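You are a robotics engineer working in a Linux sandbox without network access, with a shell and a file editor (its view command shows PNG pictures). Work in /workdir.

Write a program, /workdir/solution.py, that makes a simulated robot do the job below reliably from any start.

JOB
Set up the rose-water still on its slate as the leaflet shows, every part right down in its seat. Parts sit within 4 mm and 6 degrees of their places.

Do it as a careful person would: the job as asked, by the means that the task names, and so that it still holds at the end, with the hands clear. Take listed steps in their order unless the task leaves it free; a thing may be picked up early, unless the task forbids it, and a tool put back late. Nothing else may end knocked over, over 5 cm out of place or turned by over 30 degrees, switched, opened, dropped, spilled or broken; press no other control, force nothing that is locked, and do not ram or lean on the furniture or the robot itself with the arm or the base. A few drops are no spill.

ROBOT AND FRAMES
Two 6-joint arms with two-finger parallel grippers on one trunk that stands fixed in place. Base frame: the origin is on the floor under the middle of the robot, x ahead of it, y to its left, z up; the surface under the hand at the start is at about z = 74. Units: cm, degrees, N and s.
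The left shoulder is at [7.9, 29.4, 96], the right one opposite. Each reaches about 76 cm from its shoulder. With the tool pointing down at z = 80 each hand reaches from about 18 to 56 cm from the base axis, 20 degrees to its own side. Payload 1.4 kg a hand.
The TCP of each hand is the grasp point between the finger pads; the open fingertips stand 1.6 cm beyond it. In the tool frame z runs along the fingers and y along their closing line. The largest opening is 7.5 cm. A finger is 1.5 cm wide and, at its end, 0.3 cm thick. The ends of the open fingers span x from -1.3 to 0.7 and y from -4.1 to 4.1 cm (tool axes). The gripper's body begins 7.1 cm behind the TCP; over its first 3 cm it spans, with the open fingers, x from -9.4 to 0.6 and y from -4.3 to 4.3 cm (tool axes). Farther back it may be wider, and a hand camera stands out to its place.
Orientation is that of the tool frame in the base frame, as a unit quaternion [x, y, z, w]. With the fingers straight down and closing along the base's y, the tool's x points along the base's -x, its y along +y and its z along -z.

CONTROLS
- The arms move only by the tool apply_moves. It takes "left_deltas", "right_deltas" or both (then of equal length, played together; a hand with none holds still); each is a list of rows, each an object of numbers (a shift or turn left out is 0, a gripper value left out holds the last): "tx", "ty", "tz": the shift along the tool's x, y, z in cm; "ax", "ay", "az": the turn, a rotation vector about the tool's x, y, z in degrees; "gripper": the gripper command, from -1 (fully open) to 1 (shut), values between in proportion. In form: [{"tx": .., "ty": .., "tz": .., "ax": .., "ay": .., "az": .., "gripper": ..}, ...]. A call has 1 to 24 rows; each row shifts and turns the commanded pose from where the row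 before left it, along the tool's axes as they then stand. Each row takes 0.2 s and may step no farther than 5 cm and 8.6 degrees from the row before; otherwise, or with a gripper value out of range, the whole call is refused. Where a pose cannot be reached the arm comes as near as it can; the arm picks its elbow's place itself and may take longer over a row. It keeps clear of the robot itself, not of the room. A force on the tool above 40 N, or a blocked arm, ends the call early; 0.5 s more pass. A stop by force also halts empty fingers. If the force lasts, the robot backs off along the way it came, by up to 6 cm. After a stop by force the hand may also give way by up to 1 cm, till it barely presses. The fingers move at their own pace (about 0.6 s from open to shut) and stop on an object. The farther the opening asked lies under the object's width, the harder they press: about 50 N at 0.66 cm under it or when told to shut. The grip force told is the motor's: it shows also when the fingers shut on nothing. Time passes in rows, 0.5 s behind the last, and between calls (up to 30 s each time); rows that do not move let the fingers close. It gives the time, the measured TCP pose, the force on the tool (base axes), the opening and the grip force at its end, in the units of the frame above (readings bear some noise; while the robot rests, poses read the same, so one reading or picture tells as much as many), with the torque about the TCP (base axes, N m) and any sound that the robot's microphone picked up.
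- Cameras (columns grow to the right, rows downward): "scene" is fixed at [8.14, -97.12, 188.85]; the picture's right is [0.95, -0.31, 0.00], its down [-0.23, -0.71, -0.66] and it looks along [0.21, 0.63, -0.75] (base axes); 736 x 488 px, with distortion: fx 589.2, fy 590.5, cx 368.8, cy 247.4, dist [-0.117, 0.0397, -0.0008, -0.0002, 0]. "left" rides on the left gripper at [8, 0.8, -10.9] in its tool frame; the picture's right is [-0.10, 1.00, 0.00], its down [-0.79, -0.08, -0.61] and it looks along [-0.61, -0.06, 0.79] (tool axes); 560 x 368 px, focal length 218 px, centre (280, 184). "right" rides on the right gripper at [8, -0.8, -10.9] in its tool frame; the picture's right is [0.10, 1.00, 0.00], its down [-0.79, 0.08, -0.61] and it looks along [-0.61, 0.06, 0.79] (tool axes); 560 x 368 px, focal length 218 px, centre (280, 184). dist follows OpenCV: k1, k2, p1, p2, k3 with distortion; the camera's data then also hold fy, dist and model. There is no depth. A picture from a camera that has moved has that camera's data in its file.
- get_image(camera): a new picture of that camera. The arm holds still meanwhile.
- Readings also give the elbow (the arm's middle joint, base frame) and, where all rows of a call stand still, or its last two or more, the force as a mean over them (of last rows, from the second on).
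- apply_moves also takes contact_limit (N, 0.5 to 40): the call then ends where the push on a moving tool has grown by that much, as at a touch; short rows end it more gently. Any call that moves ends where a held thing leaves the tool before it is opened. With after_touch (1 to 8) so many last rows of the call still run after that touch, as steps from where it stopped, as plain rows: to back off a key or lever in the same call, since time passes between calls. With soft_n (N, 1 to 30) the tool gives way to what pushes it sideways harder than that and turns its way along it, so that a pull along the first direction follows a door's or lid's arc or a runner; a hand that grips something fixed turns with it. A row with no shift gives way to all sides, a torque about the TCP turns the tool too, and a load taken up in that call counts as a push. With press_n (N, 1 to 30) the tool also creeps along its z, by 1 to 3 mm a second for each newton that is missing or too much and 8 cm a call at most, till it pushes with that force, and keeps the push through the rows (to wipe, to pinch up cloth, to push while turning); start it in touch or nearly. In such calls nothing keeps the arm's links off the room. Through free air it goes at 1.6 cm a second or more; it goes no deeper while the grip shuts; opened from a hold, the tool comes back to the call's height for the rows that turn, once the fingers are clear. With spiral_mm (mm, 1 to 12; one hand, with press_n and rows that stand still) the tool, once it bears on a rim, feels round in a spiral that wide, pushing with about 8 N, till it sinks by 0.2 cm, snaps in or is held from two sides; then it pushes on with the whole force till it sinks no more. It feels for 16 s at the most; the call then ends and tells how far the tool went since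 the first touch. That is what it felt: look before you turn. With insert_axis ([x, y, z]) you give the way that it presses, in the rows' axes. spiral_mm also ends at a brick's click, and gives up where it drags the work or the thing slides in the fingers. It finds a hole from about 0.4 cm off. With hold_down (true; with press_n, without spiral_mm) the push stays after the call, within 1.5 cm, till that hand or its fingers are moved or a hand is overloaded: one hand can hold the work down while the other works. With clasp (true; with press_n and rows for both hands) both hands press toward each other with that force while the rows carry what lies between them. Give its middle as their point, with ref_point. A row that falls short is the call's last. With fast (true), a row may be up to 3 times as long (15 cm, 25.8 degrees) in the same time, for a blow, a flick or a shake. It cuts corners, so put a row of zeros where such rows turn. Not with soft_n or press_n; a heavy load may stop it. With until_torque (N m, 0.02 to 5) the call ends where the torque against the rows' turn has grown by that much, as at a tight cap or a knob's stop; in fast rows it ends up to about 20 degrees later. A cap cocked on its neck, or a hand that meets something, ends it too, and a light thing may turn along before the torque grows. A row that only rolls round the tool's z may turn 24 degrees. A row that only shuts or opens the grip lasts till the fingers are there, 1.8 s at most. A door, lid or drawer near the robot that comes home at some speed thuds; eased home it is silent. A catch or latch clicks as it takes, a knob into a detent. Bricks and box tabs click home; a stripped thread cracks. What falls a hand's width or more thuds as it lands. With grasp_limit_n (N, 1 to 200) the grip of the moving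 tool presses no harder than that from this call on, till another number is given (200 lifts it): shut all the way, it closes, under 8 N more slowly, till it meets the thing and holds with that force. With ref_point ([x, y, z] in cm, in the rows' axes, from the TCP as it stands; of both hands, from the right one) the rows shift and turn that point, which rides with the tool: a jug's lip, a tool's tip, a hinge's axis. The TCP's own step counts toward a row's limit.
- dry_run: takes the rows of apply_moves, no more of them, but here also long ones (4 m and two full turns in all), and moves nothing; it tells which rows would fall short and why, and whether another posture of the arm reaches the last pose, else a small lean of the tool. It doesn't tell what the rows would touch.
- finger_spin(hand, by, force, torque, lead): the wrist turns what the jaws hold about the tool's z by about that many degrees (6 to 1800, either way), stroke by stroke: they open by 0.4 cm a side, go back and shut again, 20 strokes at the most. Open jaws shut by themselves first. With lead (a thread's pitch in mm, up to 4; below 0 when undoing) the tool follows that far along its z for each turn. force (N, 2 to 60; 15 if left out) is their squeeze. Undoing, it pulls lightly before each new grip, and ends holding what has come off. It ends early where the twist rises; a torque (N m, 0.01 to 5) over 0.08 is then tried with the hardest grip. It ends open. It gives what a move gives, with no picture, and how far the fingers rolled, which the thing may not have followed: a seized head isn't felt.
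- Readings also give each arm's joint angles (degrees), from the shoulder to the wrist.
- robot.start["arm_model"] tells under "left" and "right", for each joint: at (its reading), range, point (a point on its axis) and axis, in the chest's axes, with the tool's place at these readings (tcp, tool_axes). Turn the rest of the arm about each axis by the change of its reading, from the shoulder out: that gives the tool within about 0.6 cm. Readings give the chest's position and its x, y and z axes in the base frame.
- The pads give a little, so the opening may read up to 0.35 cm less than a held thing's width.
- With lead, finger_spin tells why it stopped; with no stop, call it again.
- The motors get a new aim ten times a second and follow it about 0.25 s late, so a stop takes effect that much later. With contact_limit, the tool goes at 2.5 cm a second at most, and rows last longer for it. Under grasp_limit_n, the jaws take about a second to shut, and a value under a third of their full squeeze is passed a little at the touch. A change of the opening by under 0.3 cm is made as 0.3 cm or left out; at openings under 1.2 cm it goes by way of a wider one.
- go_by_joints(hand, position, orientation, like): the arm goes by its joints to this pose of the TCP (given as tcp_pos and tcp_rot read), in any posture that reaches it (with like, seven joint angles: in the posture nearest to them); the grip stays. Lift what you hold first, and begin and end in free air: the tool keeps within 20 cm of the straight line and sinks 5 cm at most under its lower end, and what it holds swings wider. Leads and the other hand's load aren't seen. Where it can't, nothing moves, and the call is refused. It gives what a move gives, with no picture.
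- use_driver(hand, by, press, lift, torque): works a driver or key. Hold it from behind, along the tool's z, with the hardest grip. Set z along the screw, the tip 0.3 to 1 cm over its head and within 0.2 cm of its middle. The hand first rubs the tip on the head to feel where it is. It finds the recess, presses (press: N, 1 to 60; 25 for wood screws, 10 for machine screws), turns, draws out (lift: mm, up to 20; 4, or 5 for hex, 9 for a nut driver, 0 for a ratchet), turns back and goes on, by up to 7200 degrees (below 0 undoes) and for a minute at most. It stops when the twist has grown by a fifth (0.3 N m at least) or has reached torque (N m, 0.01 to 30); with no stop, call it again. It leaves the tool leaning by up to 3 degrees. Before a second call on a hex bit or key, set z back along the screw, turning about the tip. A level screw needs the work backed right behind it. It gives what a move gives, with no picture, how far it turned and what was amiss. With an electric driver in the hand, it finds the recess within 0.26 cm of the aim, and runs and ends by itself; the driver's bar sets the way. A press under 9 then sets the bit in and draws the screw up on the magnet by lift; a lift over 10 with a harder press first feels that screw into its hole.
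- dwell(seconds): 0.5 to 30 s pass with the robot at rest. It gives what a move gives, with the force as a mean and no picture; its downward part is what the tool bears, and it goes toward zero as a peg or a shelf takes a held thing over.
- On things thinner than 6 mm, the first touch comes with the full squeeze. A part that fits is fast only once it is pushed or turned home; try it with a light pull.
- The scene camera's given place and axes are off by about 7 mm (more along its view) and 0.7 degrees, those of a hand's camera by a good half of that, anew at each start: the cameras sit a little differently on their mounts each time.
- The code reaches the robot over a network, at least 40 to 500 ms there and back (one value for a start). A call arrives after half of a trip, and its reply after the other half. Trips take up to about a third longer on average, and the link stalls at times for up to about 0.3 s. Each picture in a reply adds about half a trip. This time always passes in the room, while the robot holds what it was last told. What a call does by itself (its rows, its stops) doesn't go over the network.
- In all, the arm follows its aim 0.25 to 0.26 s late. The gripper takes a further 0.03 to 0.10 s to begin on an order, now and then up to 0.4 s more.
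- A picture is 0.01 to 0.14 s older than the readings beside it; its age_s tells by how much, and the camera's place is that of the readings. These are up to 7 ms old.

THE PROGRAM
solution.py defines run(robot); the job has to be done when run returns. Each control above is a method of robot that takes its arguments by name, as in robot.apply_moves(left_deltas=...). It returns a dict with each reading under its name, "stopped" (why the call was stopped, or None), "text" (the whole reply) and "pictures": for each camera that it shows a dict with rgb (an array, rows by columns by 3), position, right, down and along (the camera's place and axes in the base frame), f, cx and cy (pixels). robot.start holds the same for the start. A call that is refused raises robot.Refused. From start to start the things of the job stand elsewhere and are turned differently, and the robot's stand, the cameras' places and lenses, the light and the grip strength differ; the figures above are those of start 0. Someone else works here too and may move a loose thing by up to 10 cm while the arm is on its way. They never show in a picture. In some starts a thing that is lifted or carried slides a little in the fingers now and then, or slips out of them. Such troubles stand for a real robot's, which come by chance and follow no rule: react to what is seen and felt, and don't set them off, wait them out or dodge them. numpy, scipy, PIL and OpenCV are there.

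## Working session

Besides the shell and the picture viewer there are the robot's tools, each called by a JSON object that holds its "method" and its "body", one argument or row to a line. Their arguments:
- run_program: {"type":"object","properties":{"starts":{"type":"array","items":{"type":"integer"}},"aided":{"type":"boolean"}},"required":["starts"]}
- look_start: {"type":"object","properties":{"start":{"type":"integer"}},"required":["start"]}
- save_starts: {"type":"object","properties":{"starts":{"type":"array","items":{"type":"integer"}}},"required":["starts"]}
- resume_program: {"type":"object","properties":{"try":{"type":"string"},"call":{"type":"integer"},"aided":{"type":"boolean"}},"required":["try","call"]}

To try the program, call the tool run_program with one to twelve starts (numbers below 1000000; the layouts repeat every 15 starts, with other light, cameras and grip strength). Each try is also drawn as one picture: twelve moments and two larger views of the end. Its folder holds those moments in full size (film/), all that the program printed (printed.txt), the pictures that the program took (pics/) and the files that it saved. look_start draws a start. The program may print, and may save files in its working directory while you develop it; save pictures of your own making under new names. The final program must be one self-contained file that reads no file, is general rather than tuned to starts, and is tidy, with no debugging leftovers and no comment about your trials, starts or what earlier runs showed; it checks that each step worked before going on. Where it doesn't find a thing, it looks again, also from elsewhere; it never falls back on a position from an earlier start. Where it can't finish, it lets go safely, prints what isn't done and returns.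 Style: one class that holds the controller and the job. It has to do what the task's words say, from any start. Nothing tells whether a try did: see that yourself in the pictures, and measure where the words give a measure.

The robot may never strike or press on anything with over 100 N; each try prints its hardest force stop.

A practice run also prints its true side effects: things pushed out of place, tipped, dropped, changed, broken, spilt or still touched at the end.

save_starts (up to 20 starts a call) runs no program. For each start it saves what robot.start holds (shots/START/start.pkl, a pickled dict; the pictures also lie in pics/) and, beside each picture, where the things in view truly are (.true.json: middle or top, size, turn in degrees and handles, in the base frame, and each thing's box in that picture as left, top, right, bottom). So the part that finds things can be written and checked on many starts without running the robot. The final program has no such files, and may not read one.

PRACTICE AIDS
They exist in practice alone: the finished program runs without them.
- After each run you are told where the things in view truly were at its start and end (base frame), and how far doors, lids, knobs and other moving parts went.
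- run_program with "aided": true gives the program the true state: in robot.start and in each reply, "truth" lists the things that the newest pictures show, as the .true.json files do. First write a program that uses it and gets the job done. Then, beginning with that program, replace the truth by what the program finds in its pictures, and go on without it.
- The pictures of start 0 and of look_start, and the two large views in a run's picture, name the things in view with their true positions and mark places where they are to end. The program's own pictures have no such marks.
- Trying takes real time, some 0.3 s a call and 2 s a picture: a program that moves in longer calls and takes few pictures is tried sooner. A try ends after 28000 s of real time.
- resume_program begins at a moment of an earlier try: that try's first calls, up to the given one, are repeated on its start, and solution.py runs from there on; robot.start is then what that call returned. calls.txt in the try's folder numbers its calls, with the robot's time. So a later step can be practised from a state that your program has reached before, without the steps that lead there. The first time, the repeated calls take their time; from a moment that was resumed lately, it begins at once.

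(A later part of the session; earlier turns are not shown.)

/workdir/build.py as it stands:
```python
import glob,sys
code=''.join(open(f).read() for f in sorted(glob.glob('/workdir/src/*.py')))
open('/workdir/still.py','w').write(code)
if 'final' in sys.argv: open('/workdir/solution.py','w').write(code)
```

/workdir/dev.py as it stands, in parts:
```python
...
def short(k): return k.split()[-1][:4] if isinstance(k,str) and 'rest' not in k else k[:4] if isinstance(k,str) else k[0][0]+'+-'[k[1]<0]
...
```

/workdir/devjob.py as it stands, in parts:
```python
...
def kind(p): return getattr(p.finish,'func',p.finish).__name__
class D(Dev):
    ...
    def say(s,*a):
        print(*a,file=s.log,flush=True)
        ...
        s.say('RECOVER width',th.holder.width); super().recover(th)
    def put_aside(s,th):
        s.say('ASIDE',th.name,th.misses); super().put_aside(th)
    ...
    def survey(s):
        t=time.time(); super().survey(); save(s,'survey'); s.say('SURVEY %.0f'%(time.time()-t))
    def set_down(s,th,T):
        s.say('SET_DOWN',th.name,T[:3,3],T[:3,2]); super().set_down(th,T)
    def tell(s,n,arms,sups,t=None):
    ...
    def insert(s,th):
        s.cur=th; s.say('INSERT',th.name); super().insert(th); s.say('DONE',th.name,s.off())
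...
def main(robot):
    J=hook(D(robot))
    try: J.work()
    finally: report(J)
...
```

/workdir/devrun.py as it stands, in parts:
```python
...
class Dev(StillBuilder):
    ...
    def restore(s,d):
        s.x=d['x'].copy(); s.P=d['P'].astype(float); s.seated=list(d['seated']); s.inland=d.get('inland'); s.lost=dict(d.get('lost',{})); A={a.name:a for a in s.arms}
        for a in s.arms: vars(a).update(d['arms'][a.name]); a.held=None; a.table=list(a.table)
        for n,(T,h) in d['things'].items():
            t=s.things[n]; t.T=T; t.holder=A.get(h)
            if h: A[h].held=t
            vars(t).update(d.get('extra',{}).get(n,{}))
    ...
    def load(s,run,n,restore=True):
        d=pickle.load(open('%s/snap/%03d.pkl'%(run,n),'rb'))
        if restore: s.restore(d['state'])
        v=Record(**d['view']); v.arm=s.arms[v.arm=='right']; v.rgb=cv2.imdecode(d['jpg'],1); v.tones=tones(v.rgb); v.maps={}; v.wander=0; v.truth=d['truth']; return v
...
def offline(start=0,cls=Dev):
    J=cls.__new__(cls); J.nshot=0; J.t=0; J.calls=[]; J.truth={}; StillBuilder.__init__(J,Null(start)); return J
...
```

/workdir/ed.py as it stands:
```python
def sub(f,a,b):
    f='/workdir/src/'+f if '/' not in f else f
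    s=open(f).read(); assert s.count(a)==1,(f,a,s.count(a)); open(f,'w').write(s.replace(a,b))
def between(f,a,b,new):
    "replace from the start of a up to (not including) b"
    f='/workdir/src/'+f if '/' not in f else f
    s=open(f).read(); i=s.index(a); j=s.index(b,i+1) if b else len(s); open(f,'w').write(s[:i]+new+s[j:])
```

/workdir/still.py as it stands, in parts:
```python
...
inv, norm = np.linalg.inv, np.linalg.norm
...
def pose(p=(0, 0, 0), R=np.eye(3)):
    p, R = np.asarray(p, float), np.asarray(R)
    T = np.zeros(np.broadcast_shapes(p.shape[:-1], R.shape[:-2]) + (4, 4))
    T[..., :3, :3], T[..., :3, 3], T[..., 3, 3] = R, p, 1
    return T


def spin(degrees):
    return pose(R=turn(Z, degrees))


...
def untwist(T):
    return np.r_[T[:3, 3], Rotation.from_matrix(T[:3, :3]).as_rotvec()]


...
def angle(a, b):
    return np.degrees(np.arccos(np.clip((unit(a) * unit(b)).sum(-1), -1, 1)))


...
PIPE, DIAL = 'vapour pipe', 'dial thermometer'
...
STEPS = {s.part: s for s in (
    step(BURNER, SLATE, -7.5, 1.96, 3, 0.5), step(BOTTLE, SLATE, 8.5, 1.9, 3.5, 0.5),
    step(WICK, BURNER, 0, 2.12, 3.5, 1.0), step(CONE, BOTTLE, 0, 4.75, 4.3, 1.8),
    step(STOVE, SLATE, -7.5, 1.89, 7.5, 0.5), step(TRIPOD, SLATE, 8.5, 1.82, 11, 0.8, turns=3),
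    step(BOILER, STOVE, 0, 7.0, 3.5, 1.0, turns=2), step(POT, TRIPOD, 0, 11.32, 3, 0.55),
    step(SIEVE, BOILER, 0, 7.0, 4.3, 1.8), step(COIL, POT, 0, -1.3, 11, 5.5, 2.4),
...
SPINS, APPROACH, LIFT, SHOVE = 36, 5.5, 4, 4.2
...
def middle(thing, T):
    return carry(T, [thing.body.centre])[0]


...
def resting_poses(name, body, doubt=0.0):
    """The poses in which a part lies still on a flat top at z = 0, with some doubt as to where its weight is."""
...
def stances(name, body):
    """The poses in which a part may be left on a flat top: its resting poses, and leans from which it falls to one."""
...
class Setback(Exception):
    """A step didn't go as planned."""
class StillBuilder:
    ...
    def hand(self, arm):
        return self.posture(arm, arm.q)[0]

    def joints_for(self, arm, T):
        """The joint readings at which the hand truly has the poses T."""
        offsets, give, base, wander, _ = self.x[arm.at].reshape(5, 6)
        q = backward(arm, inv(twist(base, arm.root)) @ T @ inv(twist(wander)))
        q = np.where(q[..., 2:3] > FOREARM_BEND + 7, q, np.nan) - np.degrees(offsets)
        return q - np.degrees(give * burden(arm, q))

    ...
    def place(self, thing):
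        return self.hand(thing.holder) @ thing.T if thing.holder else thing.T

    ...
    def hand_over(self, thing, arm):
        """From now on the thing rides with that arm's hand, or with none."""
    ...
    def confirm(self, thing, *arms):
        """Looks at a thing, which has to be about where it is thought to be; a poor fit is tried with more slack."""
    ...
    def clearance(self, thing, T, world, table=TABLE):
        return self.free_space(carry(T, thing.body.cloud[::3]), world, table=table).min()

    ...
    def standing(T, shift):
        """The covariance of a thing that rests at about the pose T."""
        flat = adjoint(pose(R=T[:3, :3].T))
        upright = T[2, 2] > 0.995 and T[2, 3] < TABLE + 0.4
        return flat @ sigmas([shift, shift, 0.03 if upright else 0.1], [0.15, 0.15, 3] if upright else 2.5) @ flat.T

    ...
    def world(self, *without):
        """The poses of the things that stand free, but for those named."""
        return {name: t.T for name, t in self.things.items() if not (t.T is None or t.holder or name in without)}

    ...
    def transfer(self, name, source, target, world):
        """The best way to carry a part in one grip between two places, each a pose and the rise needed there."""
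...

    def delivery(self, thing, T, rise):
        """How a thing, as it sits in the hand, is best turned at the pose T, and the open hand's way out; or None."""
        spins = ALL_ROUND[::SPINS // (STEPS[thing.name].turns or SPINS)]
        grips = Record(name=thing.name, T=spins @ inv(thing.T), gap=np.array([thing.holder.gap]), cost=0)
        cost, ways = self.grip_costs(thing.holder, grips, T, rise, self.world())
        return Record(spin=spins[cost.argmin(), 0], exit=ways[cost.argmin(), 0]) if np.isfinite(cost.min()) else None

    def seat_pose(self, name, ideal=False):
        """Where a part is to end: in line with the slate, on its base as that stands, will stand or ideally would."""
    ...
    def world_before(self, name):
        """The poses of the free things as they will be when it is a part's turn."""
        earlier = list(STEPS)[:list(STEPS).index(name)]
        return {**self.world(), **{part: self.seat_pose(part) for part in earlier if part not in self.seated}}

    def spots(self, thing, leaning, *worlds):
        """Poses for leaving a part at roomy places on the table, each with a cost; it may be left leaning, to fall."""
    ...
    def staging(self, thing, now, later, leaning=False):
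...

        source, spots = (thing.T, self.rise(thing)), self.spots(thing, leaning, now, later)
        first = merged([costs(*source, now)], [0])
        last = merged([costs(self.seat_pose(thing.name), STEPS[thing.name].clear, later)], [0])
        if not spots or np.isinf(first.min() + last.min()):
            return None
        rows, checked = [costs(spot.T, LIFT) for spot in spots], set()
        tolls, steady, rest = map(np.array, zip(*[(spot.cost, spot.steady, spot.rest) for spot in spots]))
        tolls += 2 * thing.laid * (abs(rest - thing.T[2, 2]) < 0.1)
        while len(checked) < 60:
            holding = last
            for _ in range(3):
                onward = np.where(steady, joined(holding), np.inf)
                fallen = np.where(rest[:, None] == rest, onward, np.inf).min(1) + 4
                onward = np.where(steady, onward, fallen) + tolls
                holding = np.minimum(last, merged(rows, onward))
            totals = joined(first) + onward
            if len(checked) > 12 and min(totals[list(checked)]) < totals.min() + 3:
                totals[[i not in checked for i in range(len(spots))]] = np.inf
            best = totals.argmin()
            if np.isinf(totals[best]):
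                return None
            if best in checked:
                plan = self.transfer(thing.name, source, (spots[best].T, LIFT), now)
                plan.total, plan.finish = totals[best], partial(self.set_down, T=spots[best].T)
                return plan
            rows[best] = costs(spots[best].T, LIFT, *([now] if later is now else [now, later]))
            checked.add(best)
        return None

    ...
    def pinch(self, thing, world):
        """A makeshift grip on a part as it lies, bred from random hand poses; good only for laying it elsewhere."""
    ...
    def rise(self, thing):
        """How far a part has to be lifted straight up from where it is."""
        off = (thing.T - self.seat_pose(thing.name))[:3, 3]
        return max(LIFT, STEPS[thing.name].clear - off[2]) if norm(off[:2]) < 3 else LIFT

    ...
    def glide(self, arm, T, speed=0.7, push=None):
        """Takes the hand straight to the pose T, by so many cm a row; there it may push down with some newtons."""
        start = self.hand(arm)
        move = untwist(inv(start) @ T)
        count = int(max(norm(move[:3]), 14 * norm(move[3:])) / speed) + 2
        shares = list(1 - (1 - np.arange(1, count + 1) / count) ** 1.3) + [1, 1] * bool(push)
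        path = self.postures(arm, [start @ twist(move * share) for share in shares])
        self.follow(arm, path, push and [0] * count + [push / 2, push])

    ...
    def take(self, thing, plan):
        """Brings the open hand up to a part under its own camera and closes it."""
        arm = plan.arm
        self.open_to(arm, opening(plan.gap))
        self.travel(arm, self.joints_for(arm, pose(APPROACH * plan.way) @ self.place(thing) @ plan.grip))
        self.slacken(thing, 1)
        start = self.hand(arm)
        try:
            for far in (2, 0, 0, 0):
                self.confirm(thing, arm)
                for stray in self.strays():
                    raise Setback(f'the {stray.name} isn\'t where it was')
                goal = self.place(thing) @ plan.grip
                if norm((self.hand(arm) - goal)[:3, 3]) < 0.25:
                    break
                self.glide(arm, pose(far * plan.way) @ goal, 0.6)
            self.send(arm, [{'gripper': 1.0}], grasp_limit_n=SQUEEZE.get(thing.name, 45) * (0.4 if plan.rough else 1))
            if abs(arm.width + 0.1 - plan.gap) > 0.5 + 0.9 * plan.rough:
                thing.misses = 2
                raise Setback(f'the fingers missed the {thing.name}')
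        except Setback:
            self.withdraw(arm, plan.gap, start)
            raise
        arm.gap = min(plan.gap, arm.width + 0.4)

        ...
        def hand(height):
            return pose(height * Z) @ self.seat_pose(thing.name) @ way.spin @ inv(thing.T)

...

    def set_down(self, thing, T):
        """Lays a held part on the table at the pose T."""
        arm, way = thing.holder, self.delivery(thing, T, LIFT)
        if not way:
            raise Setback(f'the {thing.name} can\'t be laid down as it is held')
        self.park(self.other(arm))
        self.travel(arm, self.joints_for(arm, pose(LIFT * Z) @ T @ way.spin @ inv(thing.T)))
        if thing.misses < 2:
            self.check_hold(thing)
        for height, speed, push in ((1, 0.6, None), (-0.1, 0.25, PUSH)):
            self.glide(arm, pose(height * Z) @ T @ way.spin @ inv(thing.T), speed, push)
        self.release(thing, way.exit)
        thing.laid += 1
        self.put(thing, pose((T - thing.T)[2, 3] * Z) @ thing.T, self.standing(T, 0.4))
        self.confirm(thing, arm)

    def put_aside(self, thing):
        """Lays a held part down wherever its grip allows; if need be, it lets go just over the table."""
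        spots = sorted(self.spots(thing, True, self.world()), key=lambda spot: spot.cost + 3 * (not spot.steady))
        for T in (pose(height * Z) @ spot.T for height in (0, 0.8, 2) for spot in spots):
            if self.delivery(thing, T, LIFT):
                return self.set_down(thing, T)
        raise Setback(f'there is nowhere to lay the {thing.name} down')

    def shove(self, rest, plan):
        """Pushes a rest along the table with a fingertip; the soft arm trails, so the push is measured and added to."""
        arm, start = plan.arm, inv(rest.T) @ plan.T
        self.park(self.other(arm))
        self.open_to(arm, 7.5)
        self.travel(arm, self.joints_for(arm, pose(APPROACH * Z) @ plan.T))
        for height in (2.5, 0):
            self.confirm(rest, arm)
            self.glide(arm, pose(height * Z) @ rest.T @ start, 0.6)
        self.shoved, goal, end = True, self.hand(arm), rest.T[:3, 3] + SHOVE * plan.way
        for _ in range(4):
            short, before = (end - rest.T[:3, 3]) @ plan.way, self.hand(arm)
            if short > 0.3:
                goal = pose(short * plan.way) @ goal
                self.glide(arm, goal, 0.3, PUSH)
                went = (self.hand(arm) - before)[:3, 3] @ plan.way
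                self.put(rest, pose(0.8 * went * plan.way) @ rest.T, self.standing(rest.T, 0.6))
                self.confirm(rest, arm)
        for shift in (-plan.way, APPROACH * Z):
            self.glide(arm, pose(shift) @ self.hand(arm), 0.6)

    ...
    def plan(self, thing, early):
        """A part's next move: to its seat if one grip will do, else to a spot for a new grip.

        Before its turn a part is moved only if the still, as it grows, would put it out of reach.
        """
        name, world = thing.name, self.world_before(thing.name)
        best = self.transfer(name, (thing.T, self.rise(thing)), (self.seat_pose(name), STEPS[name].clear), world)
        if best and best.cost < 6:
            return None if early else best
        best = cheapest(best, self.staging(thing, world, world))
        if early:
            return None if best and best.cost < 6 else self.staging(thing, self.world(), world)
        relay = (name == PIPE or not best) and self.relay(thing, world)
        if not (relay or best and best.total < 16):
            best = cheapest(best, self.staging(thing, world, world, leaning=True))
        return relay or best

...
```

View /workdir/v/a.png

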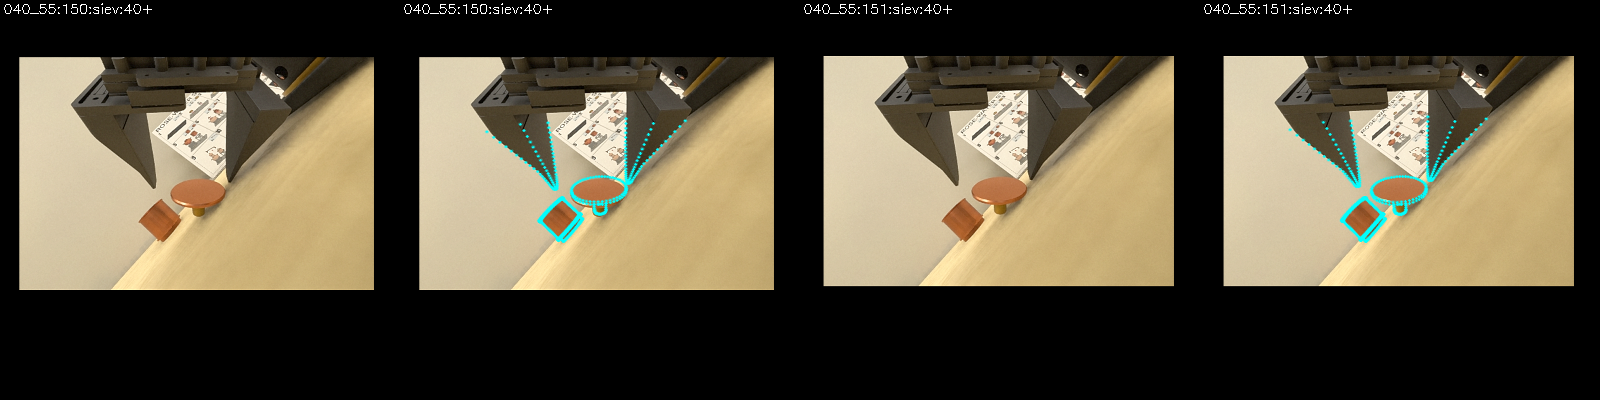

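```bash
cd /workdir && cat > t67.py <<'E'
"change of estimate during take"
from devrun import *
rows=[]
for run in sorted(sum([glob.glob('runs/%s*'%a) for a in sys.argv[1:]],[])):
    try: L=[l for l in open(run+'/log.txt') if l.startswith(('PICK',' look',' width','SETBACK'))]
    except: continue
    for i,l in enumerate(L):
        if l.startswith('PICK') and L[i+1].startswith(' look') and L[i+2].startswith(' look'):
            name=l[5:].split(' left')[0].split(' right')[0]; ns=[]
            for m in L[i+1:i+6]:
                if not m.startswith(' look'): break
                ns.append(int(m.split()[1].rstrip('*')))
            try: S=[pickle.load(open(run+'/snap/%03d.pkl'%n,'rb'))['state']['things'][name] for n in ns]
            except: continue
            S=[s[0] for s in S if not s[1]]
            d=untwist(inv(S[0])@S[-1]); rows.append((np.degrees(norm(d[3:])),np.degrees(abs(d[5])),norm(d[:3]),angle(S[0][:3,2],Z),angle(S[-1][:3,2],Z),run[5:],ns[0],short(name)))
rows.sort(reverse=True); print(len(rows),np.percentile([r[0] for r in rows],[50,90,97]))
for r in rows[:28]: print('%.0f spin %.0f shift %.1f tilt %.0f->%.0f %s %s %s'%r)
E
python3 t67.py 02 03 04
```

```text
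705 [0.3  2.67 5.88]
40 spin 0 shift 0.7 tilt 163->130 040_start55 148 siev
29 spin 7 shift 2.1 tilt 29->0 040_start55 162 siev
21 spin 9 shift 1.9 tilt 76->95 023_start33 263 pipe
11 spin 11 shift 0.1 tilt 0->0 036_start51 72 ring
11 spin 11 shift 0.1 tilt 0->0 038_start61 72 ring
11 spin 11 shift 0.1 tilt 0->1 038_start55 112 pot
10 spin 10 shift 0.2 tilt 0->0 038_start55 75 ring
10 spin 10 shift 0.1 tilt 0->0 036_start48 69 ring
9 spin 9 shift 0.4 tilt 130->130 040_start55 155 siev
9 spin 9 shift 0.1 tilt 0->0 023_start33 64 ring
9 spin 2 shift 1.0 tilt 99->91 033_start45 239 ther
8 spin 8 shift 0.2 tilt 0->0 033_start46 72 ring
8 spin 8 shift 0.1 tilt 0->0 038_start54 63 ring
8 spin 8 shift 0.1 tilt 0->0 020_start21 73 ring
7 spin 7 shift 0.1 tilt 1->1 036_start50 118 pot
7 spin 7 shift 0.1 tilt 0->0 021_start27 63 ring
7 spin 7 shift 0.3 tilt 1->1 033_start42 63 ring
7 spin 7 shift 0.1 tilt 1->1 023_start31 159 pot
7 spin 7 shift 0.1 tilt 1->1 023_start31 73 ring
7 spin 1 shift 0.6 tilt 100->94 023_start34 279 ther
6 spin 6 shift 0.1 tilt 0->0 021_start28 67 ring
6 spin 6 shift 0.0 tilt 0->0 038_start56 109 pot
6 spin 6 shift 0.1 tilt 0->0 033_start39 99 pot
6 spin 6 shift 0.1 tilt 1->1 023_start33 76 ring
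5 spin 5 shift 0.1 tilt 0->1 038_start60 74 ring
5 spin 1 shift 0.4 tilt 123->126 020_start18 192 coil
5 spin 5 shift 0.1 tilt 0->0 020_start18 71 ring
5 spin 5 shift 0.3 tilt 0->1 033_start45 76 ring
```

```bash
cd /workdir && cat > e1.py <<'E'
from ed import *
sub('i_plan.py',"2 * thing.laid * (abs(rest","(2 * thing.laid + 6 * ~steady) * (abs(rest")
sub('i_plan.py',"partial(self.set_down, T=spots[best].T)","partial(self.set_down, T=spots[best].T, steady=steady[best])")
sub('k_job.py',"""    def set_down(self, thing, T):
        \"\"\"Lays a held part on the table at the pose T.\"\"\"
""","""    def set_down(self, thing, T, steady):
        \"\"\"Lays a held part on the table at the pose T; unless it is steady there, it has to be found anew.\"\"\"
""")
sub('k_job.py',"""self.standing(T, 0.4))
        self.confirm(thing, arm)
""","""self.standing(T, 0.4))
        if steady:
            self.confirm(thing, arm)
        else:
            thing.misses = 2
""")
sub('k_job.py',"""        for T in (pose(height * Z) @ spot.T for height in (0, 0.8, 2) for spot in spots):
            if self.delivery(thing, T, LIFT):
                return self.set_down(thing, T)
""","""        for height in (0, 0.8, 2):
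            for spot in spots:
                if self.delivery(thing, pose(height * Z) @ spot.T, LIFT):
                    return self.set_down(thing, pose(height * Z) @ spot.T, spot.steady and not height)
""")
sub('k_job.py',"""        start = self.hand(arm)
        try:
            for far in (2, 0, 0, 0):
""","""        start, axis = self.hand(arm), self.place(thing)[:3, 2]
        try:
            for far in (2, 0, 0, 0):
""")
sub('k_job.py',"""                goal = self.place(thing) @ plan.grip
                if norm(""","""                if angle(axis, self.place(thing)[:3, 2]) > 14:
                    raise Setback(f'the {thing.name} lies otherwise than it seemed')
                goal = self.place(thing) @ plan.grip
                if norm(""")
sub('./devjob.py',"""    def set_down(s,th,T):
        s.say('SET_DOWN',th.name,T[:3,3],T[:3,2]); super().set_down(th,T)""","""    def set_down(s,th,T,steady):
        s.say('SET_DOWN',th.name,T[:3,3],T[:3,2],steady); super().set_down(th,T,steady)""")
E
python3 e1.py; python3 build.py; awk 'length>120' still.py
```

```text
(no output)
```

{"method": "resume_program", "body": {
  "try": "038_start55",
  "call": 371,
  "aided": true
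}}

```text
start 55: the program ran to its end; ended at 1115 s after 81 calls; force stops 0; side effects: none; picture: runs/041_start55/film.png
truly, at the start (base frame, cm): spirit burner middle [46.8, 19.2, 75.6], turned 5.0 degrees; wick holder middle [66.3, -25.1, 77.9], turned -92.0 degrees; black stove ring middle [59.2, 21.0, 78.0], turned -90.0 degrees; copper boiler middle [42.4, 34.9, 78.4], turned -78.0 degrees; petal sieve middle [69.0, 6.6, 75.4], turned -19.0 degrees; petal column middle [72.3, 30.3, 76.9], turned -21.0 degrees; copper helmet middle [35.4, 22.3, 77.4], turned -93.0 degrees; receiving bottle middle [32.3, -31.1, 77.3], turned 138.0 degrees; steel drip cone middle [54.0, -46.1, 75.9], turned -88.0 degrees; black tripod middle [40.2, -46.2, 79.9], turned 55.0 degrees; cooler pot middle [46.8, -28.4, 77.8], turned 149.0 degrees; cooling coil middle [69.9, -48.8, 79.9], turned -60.0 degrees; vapour pipe middle [34.7, -7.6, 79.7], turned -98.0 degrees; dial thermometer middle [69.0, -6.2, 75.5], turned -31.0 degrees; stepped rest middle [34.7, -7.6, 77.4], turned -98.0 degrees; slate base middle [54.8, -5.0, 75.3], turned -90.0 degrees
truly, at the end (base frame, cm): black stove ring middle [54.9, 2.5, 79.8], turned -105.0 degrees; copper boiler middle [54.8, 2.4, 87.2], turned -91.0 degrees; petal sieve middle [54.8, 2.5, 91.2], turned 80.0 degrees; petal column middle [72.3, 30.3, 76.9], turned -21.0 degrees; copper helmet middle [35.4, 22.3, 77.4], turned -93.0 degrees; receiving bottle middle [54.8, -13.5, 79.1], turned 129.0 degrees; steel drip cone middle [54.9, -13.5, 82.5], turned -19.0 degrees; black tripod middle [54.8, -13.5, 81.7], turned 150.0 degrees; cooler pot middle [54.8, -13.4, 90.8], turned -170.0 degrees; cooling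 coil middle [69.9, -48.8, 79.9], turned -60.0 degrees; vapour pipe middle [34.7, -7.6, 79.7], turned -98.0 degrees; dial thermometer middle [38.8, -60.2, 75.0], turned -123.0 degrees; drilled rest middle [66.0, -34.8, 75.7], turned -92.0 degrees; stepped rest middle [34.7, -7.6, 77.4], turned -98.0 degrees
```

```bash
cd /workdir && cut -c1-150 runs/041_start55/log.txt | head -70
```

```text
PICK petal sieve left cost 6.5 pitch 31 set_down t=0
 look 142 l 0.82/49  true c[63.2, 20.0, 75.3] foot 71.7 tilt 129
  glide err [-0.14  0.08 -0.08] 0.3 
 look 143 l 0.81/50  true c[63.2, 20.0, 75.3] foot 71.7 tilt 129
  glide err [-0.02 -0.01  0.11] 0.4 
 look 144 l 0.83/50  true c[63.2, 20.0, 75.3] foot 71.7 tilt 129
  glide err [ 0.   -0.03 -0.23] 0.3 
 look 145 l 0.82/44  true c[63.2, 19.9, 79.0] foot 75.4 tilt 130
 width 5.08 gap 5.2
SET_DOWN petal sieve [46.21 30.93 76.17] [-0.15  0.76 -0.63] True
 look 146 l 0.81/44  true c[47.4, 31.3, 79.4] foot 75.7 tilt 128
  glide err [ 0.06  0.04 -0.12] 0.1 
  glide err [-0.04 -0.08  0.09] 0.2 
  glide err [-0.03 -0.01  0.2 ] 0.1 
 look 147 l 0.82/50  true c[47.3, 31.5, 75.3] foot 71.7 tilt 129
PICK petal sieve left cost 7.1 pitch 49 set_down t=932
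 look 148 l 0.73/51  true c[47.3, 31.5, 75.3] foot 71.7 tilt 129
  glide err [-0.1  -0.07  0.01] 0.6 
 look 149 l 0.73/53  true c[47.3, 31.5, 75.3] foot 71.7 tilt 129
  glide err [0.12 0.15 0.14] 0.4 
 look 150 l 0.68/52  true c[47.3, 31.5, 75.3] foot 71.7 tilt 129
  glide err [ 0.21 -0.07  0.28] 0.4 
 look 151 l 0.66/53  true c[47.4, 31.5, 75.3] foot 71.7 tilt 129
  glide err [ 0.11 -0.08  0.24] 0.5 
  glide err [0.26 0.13 0.32] 0.4 
 look 152 l 0.69/45  true c[48.0, 31.0, 79.6] foot 76.0 tilt 129
 width 1.11 gap 1.2
SET_DOWN petal sieve [45.91 31.31 75.3 ] [0.06 0.5  0.87] False
 look 153 l 0.70/44  true c[47.1, 31.7, 79.7] foot 76.6 tilt 31
  glide err [-0.21 -0.11 -0.08] 0.4 
  glide err [0.1  0.14 0.4 ] 0.7 
  glide err [ 0.    0.01 -0.14] 0.1 
LOSE petal sieve [46.02 31.48 75.3 ] [47.1, 31.7, 79.7]
 look 154 l  
 look 155 l  
 look 156 l  
 look 157 l  
SEARCH ['siev'] siev[46.2 31.8 75.3] t0 0.78/0.65 siev[53.9  7.4 78.5] t78 0.28/0.25 siev[52.   9.  82.4] t85 0.25/0.21 siev[51.8  8.9 75.4] t0 0.24/0
FOUND petal sieve [46.16 31.79 75.29] 0 0.65 true [47.4, 31.5, 75.4] 0
PICK petal sieve left cost 1.4 pitch 45 insert t=1042
 look 158 l 0.72/71  true c[47.4, 31.5, 75.4] foot 74.0 tilt 0
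  glide err [-0.09 -0.08 -0.29] 0.5 
 look 159 l 0.77/77  true c[47.4, 31.5, 75.4] foot 74.0 tilt 0
  glide err [-0.03  0.04 -0.08] 0.2 
 look 160 l 0.76/82  true c[47.4, 31.5, 75.4] foot 74.0 tilt 0
  glide err [ 0.12 -0.03  0.2 ] 0.7 
 look 161 l 0.70/81  true c[47.5, 31.5, 79.6] foot 78.1 tilt 1
 width 1.11 gap 1.2
INSERT petal sieve
 look 162 l 0.67/80 off [-0.17  0.24  4.31] tilt 0.4 true c[54.8, 2.7, 95.5] foot 94.1 tilt 0
 look 163 r 0.59/20 off [-0.26  0.21  4.51] tilt 0.6 true c[54.8, 2.6, 95.6] foot 94.1 tilt 0
  glide err [ 0.14 -0.06  0.08] 0.2 off [ 0.13 -0.06  3.58] tilt 0.3
  glide err [ 0.06 -0.04  0.01] 0.3 off [ 0.07 -0.03  2.61] tilt 0.0
 look 165 lr 0.73/81 0.67/20 off [0.06 0.01 2.41] tilt 0.2 true c[55.1, 2.4, 93.6] foot 92.2 tilt 0
  glide err [-0.04 -0.13  0.  ] 0.1 off [-0.04 -0.12  2.1 ] tilt 0.1
  glide err [0.15 0.04 0.08] 0.6 off [0.18 0.03 1.63] tilt 0.7
  rub off [-0.18  0.29  0.47] tilt 1.2
 look 167 lr 0.61/46 0.47/11 off [-0.19  0.12  0.2 ] tilt 0.6 true c[54.8, 2.5, 91.5] foot 90.0 tilt 1
  glide err [-0.02 -0.02 -0.04] 0.1 off [-0.18  0.08 -0.09] tilt 0.2
  glide err [ 0.04  0.01 -0.84] 0.5 off [-0.18  0.08 -0.09] tilt 0.2
 look 169 lr 0.70/47 0.58/13 off [-0.04  0.07 -0.02] tilt 0.9 true c[54.8, 2.5, 91.2] foot 89.8 tilt 0
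DONE petal sieve off [-0.04  0.07 -0.02] tilt 0.9
```

```bash
cd /workdir && cat > t68.py <<'E'
"offline planner sweep over fallen poses: seed count [names]"
from devjob import *
seed,count=int(sys.argv[1]),int(sys.argv[2]); J=offline(0); J.log=open('/dev/null','w')
runs=sorted(glob.glob('runs/03[368]_start*/snap/survey.pkl'))
names=[n for n in STEPS if len(sys.argv)<4 or short(n) in sys.argv[3:]]
def falls(th,T):
    S=stances(th.name,th.body); s=min(S,key=lambda s:abs(s.T[2,2]-T[2,2])); r=min((x for x in S if x.steady),key=lambda x:abs(x.rest-s.rest))
    h=np.degrees(np.arctan2(T[1,2],T[0,2])); return pose([*middle(th,T)[:2],TABLE])@spin(h)@r.T
for c in range(seed,seed+count):
    rng=np.random.default_rng(c); run=runs[rng.integers(len(runs))]; J.restore(pickle.load(open(run,'rb'))); name=names[c%len(names)]; th=J.things[name]
    if any(t.T is None for t in J.things.values()): continue
    for t in J.things.values(): t.laid=0
    for n in list(STEPS)[:list(STEPS).index(name)]: J.things[n].T=J.seat_pose(n); J.seated.append(n)
    rests=[T for T in resting_poses(name,th.body) if T[2,2]<.99]; a,b=th.T[:3,3],J.seat_pose(name)[:3,3]
    if not rests: continue
    W=J.world(name)
    for k in range(300):
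        R=rests[rng.integers(len(rests))] if rng.random()<.3 else max(rests,key=lambda T:T[2,2]) ; p=a+rng.uniform(0,.7)*(b-a)+rng.normal(size=3)*5; T=pose([*p[:2],TABLE])@spin(rng.uniform(0,360))@R
        if p[0]>30 and J.clearance(th,T,W,0)>.1: break
    th.T=T; out=[]; t0=time.time(); res='LOOP'; start='%s t%d at %s'%(short(name),angle(T[:3,2],Z),middle(th,T)[:2].round())
    for k in range(7):
        p=J.plan(th,False) or J.pinch(th,J.world())
        if not p: res='NONE'; break
        f=kind(p); out.append('%s%s %.0f/%.0f'%(p.arm.name[0],{'insert':'I','set_down':'S','put_aside':'P','pass_on':'H'}[f],p.cost,getattr(p,'total',0)))
        if f in('insert','pass_on'): res='ok' if p.cost<12 else 'RISKY'; break
        if f=='put_aside':
            q=p.arm.q; p.arm.q=J.joints_for(p.arm,th.T@p.grip); p.arm.gap=p.gap; J.hand_over(th,p.arm); got=[]
            J.set_down=lambda th,T,steady:got.append((T,steady))
            try: J.put_aside(th)
            except Setback: res='NOWHERE'; break
            finally: del J.set_down; J.hand_over(th,None); p.arm.q=q
            T,steady=got[0]
        else: T,steady=p.finish.keywords['T'],p.finish.keywords['steady']
        if not steady: T=falls(th,T)
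        m=middle(th,T); th.T=pose(m+np.r_[rng.normal(size=2)*.4,0])@spin(rng.normal()*6)@pose(-m)@T; th.laid+=1; out[-1]+='>t%d%s'%(angle(T[:3,2],Z),'' if steady else '~')
    print(c,res,run[5:16],start,'|',', '.join(out),'%.0fs'%(time.time()-t0),flush=True)
E
(timeout 3300 python3 t68.py 0 200 > o1.txt 2>&1 &) ; (timeout 3300 python3 t68.py 1007 200 > o2.txt 2>&1 &); sleep 570; cat o1.txt o2.txt
```

```text
0 ok 038_start58 burn t180 at [36. 20.] | lS 6/13>t90, lI 4/4 12s
1 ok 036_start48 bott t90 at [33. -6.] | rI 3/3 1s
2 ok 038_start58 hold t65 at [45. 10.] | lI 10/10 43s
3 ok 038_start57 cone t62 at [ 56. -17.] | rI 11/11 27s
4 ok 038_start55 ring t89 at [48. 18.] | rI 3/3 0s
5 ok 038_start54 trip t89 at [ 52. -25.] | rI 2/2 0s
6 ok 036_start47 boil t62 at [44. 25.] | lI 2/2 1s
7 ok 038_start60 pot t89 at [ 43. -21.] | rI 6/6 0s
8 ok 038_start55 siev t129 at [74. 12.] | lP 3/0>t129, lS 10/21>t0~, lI 1/1 57s
9 ok 036_start47 coil t48 at [ 59. -70.] | rI 4/4 0s
10 ok 038_start56 colu t90 at [67. 29.] | lI 4/4 2s
11 ok 033_start42 helm t70 at [43. 19.] | lI 1/1 1s
12 ok 036_start51 pipe t94 at [ 43. -12.] | rH 4/0 9s
13 ok 038_start59 ther t50 at [ 52. -12.] | rI 3/3 4s
14 ok 033_start42 burn t90 at [41. 30.] | lS 3/7>t0, lI 1/1 12s
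15 ok 038_start60 bott t90 at [ 37. -31.] | rI 2/2 1s
16 ok 036_start49 hold t65 at [ 71. -25.] | rS 15/23>t65, rI 3/3 66s
17 ok 038_start55 cone t180 at [ 47. -43.] | rS 9/18>t62~, rI 3/3 126s
18 ok 038_start59 ring t89 at [56. 33.] | lI 2/2 1s
19 ok 036_start51 trip t89 at [ 46. -48.] | rI 4/4 0s
20 ok 038_start59 boil t62 at [46. 48.] | lI 3/3 0s
21 RISKY 033_start46 pot t89 at [ 37. -14.] | rI 15/15 6s
22 ok 038_start56 siev t180 at [45. 63.] | lS 6/22>t129, lS 6/15>t0~, lI 1/1 137s
23 ok 033_start39 coil t48 at [ 60. -45.] | rI 1/1 1s
24 ok 036_start45 colu t90 at [62. 30.] | lI 5/5 7s
25 ok 036_start49 helm t180 at [34. 16.] | lS 9/15>t70, lI 1/1 18s
26 ok 038_start58 pipe t94 at [42. 22.] | lH 6/0 10s
27 ok 033_start39 ther t50 at [ 47. -17.] | rI 2/2 8s
28 ok 036_start52 burn t90 at [45. 10.] | rI 4/4 0s
1007 ok 033_start40 ther t50 at [64.  1.] | lP 30/0>t50, lS 2/11>t50, rI 3/3 88s
1008 ok 036_start43 burn t90 at [40. 23.] | lI 5/5 0s
1009 ok 038_start55 bott t90 at [ 29. -28.] | rS 2/8>t90, rI 2/2 14s
1010 ok 038_start54 hold t65 at [73. -7.] | rP 34/0>t65, rI 3/3 27s
1011 ok 033_start45 cone t62 at [ 47. -20.] | rI 3/3 2s
1012 ok 038_start55 ring t89 at [48. 25.] | lS 7/13>t89, lI 2/2 6s
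1013 ok 033_start42 trip t89 at [ 40. -23.] | rI 2/2 1s
1014 ok 036_start51 boil t62 at [38. 25.] | rI 3/3 0s
1015 LOOP 036_start50 pot t89 at [ 39. -31.] | rP 5/0>t89, rP 3/0>t89, rP 5/0>t89, rP 5/0>t89, rP 4/0>t89, rP 2/0>t89, rP 4/0>t89 162s
1016 ok 036_start52 siev t129 at [56. 18.] | lS 7/23>t129, lS 6/15>t0~, lI 1/1 111s
1017 ok 038_start61 coil t48 at [ 67. -11.] | rI 5/5 0s
1018 ok 038_start59 colu t90 at [66. 25.] | lI 3/3 13s
1019 ok 036_start43 helm t70 at [46. 26.] | lI 1/1 2s
1020 ok 038_start58 pipe t94 at [33. -7.] | lI 4/4 1s
1022 ok 038_start58 burn t90 at [42. 15.] | lI 3/3 1s
1023 ok 033_start45 bott t90 at [ 48. -21.] | rS 5/13>t90, rI 2/2 7s
```

```bash
cd /workdir && sleep 575; echo
```

```text
(no output)
```

```bash
cd /workdir && sleep 575; echo
```

```text
(no output)
```

```bash
cd /workdir && sleep 575; cat o1.txt o2.txt | wc -l; cat o1.txt o2.txt | grep -v ' ok '; cat o1.txt o2.txt | grep ' ok ' | grep ',.*,.*,'
```

```text
170
21 RISKY 033_start46 pot t89 at [ 37. -14.] | rI 15/15 6s
69 NONE 033_start40 ther t50 at [67. -3.] |  52s
73 RISKY 038_start57 cone t62 at [ 53. -18.] | rI 13/13 34s
83 NONE 038_start55 ther t50 at [65. -8.] |  54s
1015 LOOP 036_start50 pot t89 at [ 39. -31.] | rP 5/0>t89, rP 3/0>t89, rP 5/0>t89, rP 5/0>t89, rP 4/0>t89, rP 2/0>t89, rP 4/0>t89 162s
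1040 RISKY 033_start46 ring t89 at [55. 28.] | lI 14/14 3s
1049 NONE 038_start60 ther t50 at [69.  3.] |  70s
1053 RISKY 033_start45 cone t62 at [ 51. -23.] | rI 13/13 33s
1057 LOOP 038_start58 pot t89 at [ 49. -20.] | rP 4/0>t89, rP 4/0>t89, rP 4/0>t89, lP 4/0>t89, rP 5/0>t89, rP 4/0>t89, rP 3/0>t89 156s
1071 LOOP 038_start55 pot t89 at [ 57. -24.] | rP 3/0>t89, rP 5/0>t89, rP 3/0>t89, rP 4/0>t89, lP 3/0>t89, rP 3/0>t89, rP 4/0>t89 172s
```

```bash
cd /workdir; pgrep -af t68; cat o1.txt o2.txt | wc -l; cat o1.txt o2.txt | grep -v ' ok '; echo; cat o1.txt o2.txt | grep ' ok ' | grep ',.*,.*,'; cat o1.txt o2.txt | grep ' pot '; git status 2>/dev/null | head -3; diff -rq src old/src_ctx11a
```

```text
248
21 RISKY 033_start46 pot t89 at [ 37. -14.] | rI 15/15 6s
69 NONE 033_start40 ther t50 at [67. -3.] |  52s
73 RISKY 038_start57 cone t62 at [ 53. -18.] | rI 13/13 34s
83 NONE 038_start55 ther t50 at [65. -8.] |  54s
119 LOOP 036_start47 pot t180 at [ 47. -28.] | rP 4/0>t89, rP 3/0>t89, rP 4/0>t89, rP 3/0>t89, rP 4/0>t89, rP 3/0>t89, rP 5/0>t89 165s
1015 LOOP 036_start50 pot t89 at [ 39. -31.] | rP 5/0>t89, rP 3/0>t89, rP 5/0>t89, rP 5/0>t89, rP 4/0>t89, rP 2/0>t89, rP 4/0>t89 162s
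1040 RISKY 033_start46 ring t89 at [55. 28.] | lI 14/14 3s
1049 NONE 038_start60 ther t50 at [69.  3.] |  70s
1053 RISKY 033_start45 cone t62 at [ 51. -23.] | rI 13/13 33s
1057 LOOP 038_start58 pot t89 at [ 49. -20.] | rP 4/0>t89, rP 4/0>t89, rP 4/0>t89, lP 4/0>t89, rP 5/0>t89, rP 4/0>t89, rP 3/0>t89 156s
1071 LOOP 038_start55 pot t89 at [ 57. -24.] | rP 3/0>t89, rP 5/0>t89, rP 3/0>t89, rP 4/0>t89, lP 3/0>t89, rP 3/0>t89, rP 4/0>t89 172s
1086 NONE 038_start55 siev t129 at [66.  9.] |  27s

7 ok 038_start60 pot t89 at [ 43. -21.] | rI 6/6 0s
21 RISKY 033_start46 pot t89 at [ 37. -14.] | rI 15/15 6s
35 ok 033_start41 pot t89 at [ 48. -20.] | lI 4/4 0s
49 ok 033_start40 pot t89 at [ 41. -27.] | rI 2/2 1s
63 ok 036_start47 pot t89 at [ 52. -35.] | rI 3/3 0s
77 ok 033_start40 pot t89 at [ 40. -26.] | rI 2/2 0s
91 ok 038_start55 pot t89 at [ 39. -18.] | rI 2/2 1s
105 ok 033_start45 pot t89 at [ 39. -18.] | rI 3/3 0s
119 LOOP 036_start47 pot t180 at [ 47. -28.] | rP 4/0>t89, rP 3/0>t89, rP 4/0>t89, rP 3/0>t89, rP 4/0>t89, rP 3/0>t89, rP 5/0>t89 165s
133 ok 036_start49 pot t89 at [ 54. -44.] | rI 4/4 0s
1015 LOOP 036_start50 pot t89 at [ 39. -31.] | rP 5/0>t89, rP 3/0>t89, rP 5/0>t89, rP 5/0>t89, rP 4/0>t89, rP 2/0>t89, rP 4/0>t89 162s
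1029 ok 036_start50 pot t89 at [ 35. -41.] | rI 4/4 0s
1043 ok 038_start54 pot t89 at [ 31. -27.] | rI 2/2 0s
1057 LOOP 038_start58 pot t89 at [ 49. -20.] | rP 4/0>t89, rP 4/0>t89, rP 4/0>t89, lP 4/0>t89, rP 5/0>t89, rP 4/0>t89, rP 3/0>t89 156s
1071 LOOP 038_start55 pot t89 at [ 57. -24.] | rP 3/0>t89, rP 5/0>t89, rP 3/0>t89, rP 4/0>t89, lP 3/0>t89, rP 3/0>t89, rP 4/0>t89 172s
1085 ok 036_start50 pot t89 at [ 41. -24.] | lP 6/0>t0, rI 3/3 26s
1099 ok 033_start44 pot t89 at [ 48. -33.] | rI 5/5 0s
1113 ok 038_start57 pot t89 at [ 42. -22.] | lI 4/4 0s
Files src/c_arm.py and old/src_ctx11a/c_arm.py differ
Files src/e_grips.py and old/src_ctx11a/e_grips.py differ
Files src/f_class.py and old/src_ctx11a/f_class.py differ
Files src/g_see.py and old/src_ctx11a/g_see.py differ
Files src/i_plan.py and old/src_ctx11a/i_plan.py differ
Files src/k_job.py and old/src_ctx11a/k_job.py differ
```

```bash
cd /workdir && cat > e1.py <<'E'
from ed import *
between('k_job.py',"    def put_aside","    def shove",'''    def put_aside(self, thing):
        """Lays a held part down as its grip allows, best where the next grip can seat it; at worst it lets go low."""
        spots = sorted(self.spots(thing, True, self.world()), key=lambda spot: spot.cost + 3 * (not spot.steady))
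        for height, choosy in ((0, True), (0, False), (0.8, False), (2, False)):
            for spot in spots:
                T = pose(height * Z) @ spot.T
                if self.delivery(thing, T, LIFT):
                    onward = choosy and spot.steady and self.seating(thing, T, LIFT)
                    if not choosy or onward and onward.cost < 9:
                        return self.set_down(thing, T, spot.steady and not height)
        raise Setback(f'there is nowhere to lay the {thing.name} down')

''')
sub('k_job.py',"""        name, world = thing.name, self.world_before(thing.name)
        best = self.transfer(name, (thing.T, self.rise(thing)), (self.seat_pose(name), STEPS[name].clear), world)
""","""        world, best = self.world_before(thing.name), self.seating(thing, thing.T, self.rise(thing))
""")
sub('k_job.py',"relay = (name == PIPE","relay = (thing.name == PIPE")
sub('i_plan.py',"    def delivery(self","""    def seating(self, thing, T, rise):
        \"\"\"The best way to carry a part in one grip from the pose T to its seat when its turn has come.\"\"\"
        name = thing.name
        return self.transfer(name, (T, rise), (self.seat_pose(name), STEPS[name].clear), self.world_before(name))

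    def delivery(self""")
sub('./t68.py',"seed,count=int(sys.argv[1]),int(sys.argv[2]);","cases=eval(sys.argv[1]);")
sub('./t68.py',"len(sys.argv)<4 or short(n) in sys.argv[3:]","len(sys.argv)<3 or short(n) in sys.argv[2:]")
sub('./t68.py',"for c in range(seed,seed+count):","for c in cases:")
E
python3 e1.py; python3 build.py; awk 'length>120' still.py; (timeout 560 python3 t68.py 119,1015,8,1007,69 > o1.txt 2>&1 &) ; timeout 560 python3 t68.py 1057,1071,1010,1085,1086 > o2.txt 2>&1; sleep 20; cat o1.txt o2.txt
```

```text
119 ok 036_start47 pot t180 at [ 47. -28.] | rP 4/0>t89, rI 3/3 19s
1015 ok 036_start50 pot t89 at [ 39. -31.] | lP 5/0>t89, rI 2/2 21s
8 ok 038_start55 siev t129 at [74. 12.] | lP 6/0>t129, lS 10/21>t0~, lI 1/1 75s
1057 ok 038_start58 pot t89 at [ 49. -20.] | rP 3/0>t89, rI 2/2 20s
1071 RISKY 038_start55 pot t89 at [ 57. -24.] | rP 4/0>t89, rI 14/14 27s
1010 ok 038_start54 hold t65 at [73. -7.] | rP 19/0>t65, rI 3/3 33s
1085 ok 036_start50 pot t89 at [ 41. -24.] | rP 5/0>t89, rI 4/4 20s
1086 NONE 038_start55 siev t129 at [66.  9.] |  26s
```

```bash
cd /workdir; pgrep -af t68; cat o1.txt; sed -n '/def put_aside/,/def shove/p' src/k_job.py; cat solution.py
```

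```text
119 ok 036_start47 pot t180 at [ 47. -28.] | rP 4/0>t89, rI 3/3 19s
1015 ok 036_start50 pot t89 at [ 39. -31.] | lP 5/0>t89, rI 2/2 21s
8 ok 038_start55 siev t129 at [74. 12.] | lP 6/0>t129, lS 10/21>t0~, lI 1/1 75s
1007 ok 033_start40 ther t50 at [64.  1.] | lP 29/0>t50, lI 3/3 46s
69 NONE 033_start40 ther t50 at [67. -3.] |  35s
    def put_aside(self, thing):
        """Lays a held part down as its grip allows, best where the next grip can seat it; at worst it lets go low."""
        spots = sorted(self.spots(thing, True, self.world()), key=lambda spot: spot.cost + 3 * (not spot.steady))
        for height, choosy in ((0, True), (0, False), (0.8, False), (2, False)):
            for spot in spots:
                T = pose(height * Z) @ spot.T
                if self.delivery(thing, T, LIFT):
                    onward = choosy and spot.steady and self.seating(thing, T, LIFT)
                    if not choosy or onward and onward.cost < 9:
                        return self.set_down(thing, T, spot.steady and not height)
        raise Setback(f'there is nowhere to lay the {thing.name} down')

    def shove(self, rest, plan):
import sys; sys.path.insert(0,'/workdir')
from devjob import *
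def run(robot):
    J=hook(resumed(robot,'038_start55',141)); J.things[SIEVE].laid=1
    try: J.move(J.things[SIEVE])
    finally: J.stand_back()
```

```bash
cd /workdir && cp -r src old/src_ctx11b && cat > solution.py <<'E'
import sys; sys.path.insert(0,'/workdir')
from devjob import *
def run(robot): main(robot)
E
```

```text
(no output)
```

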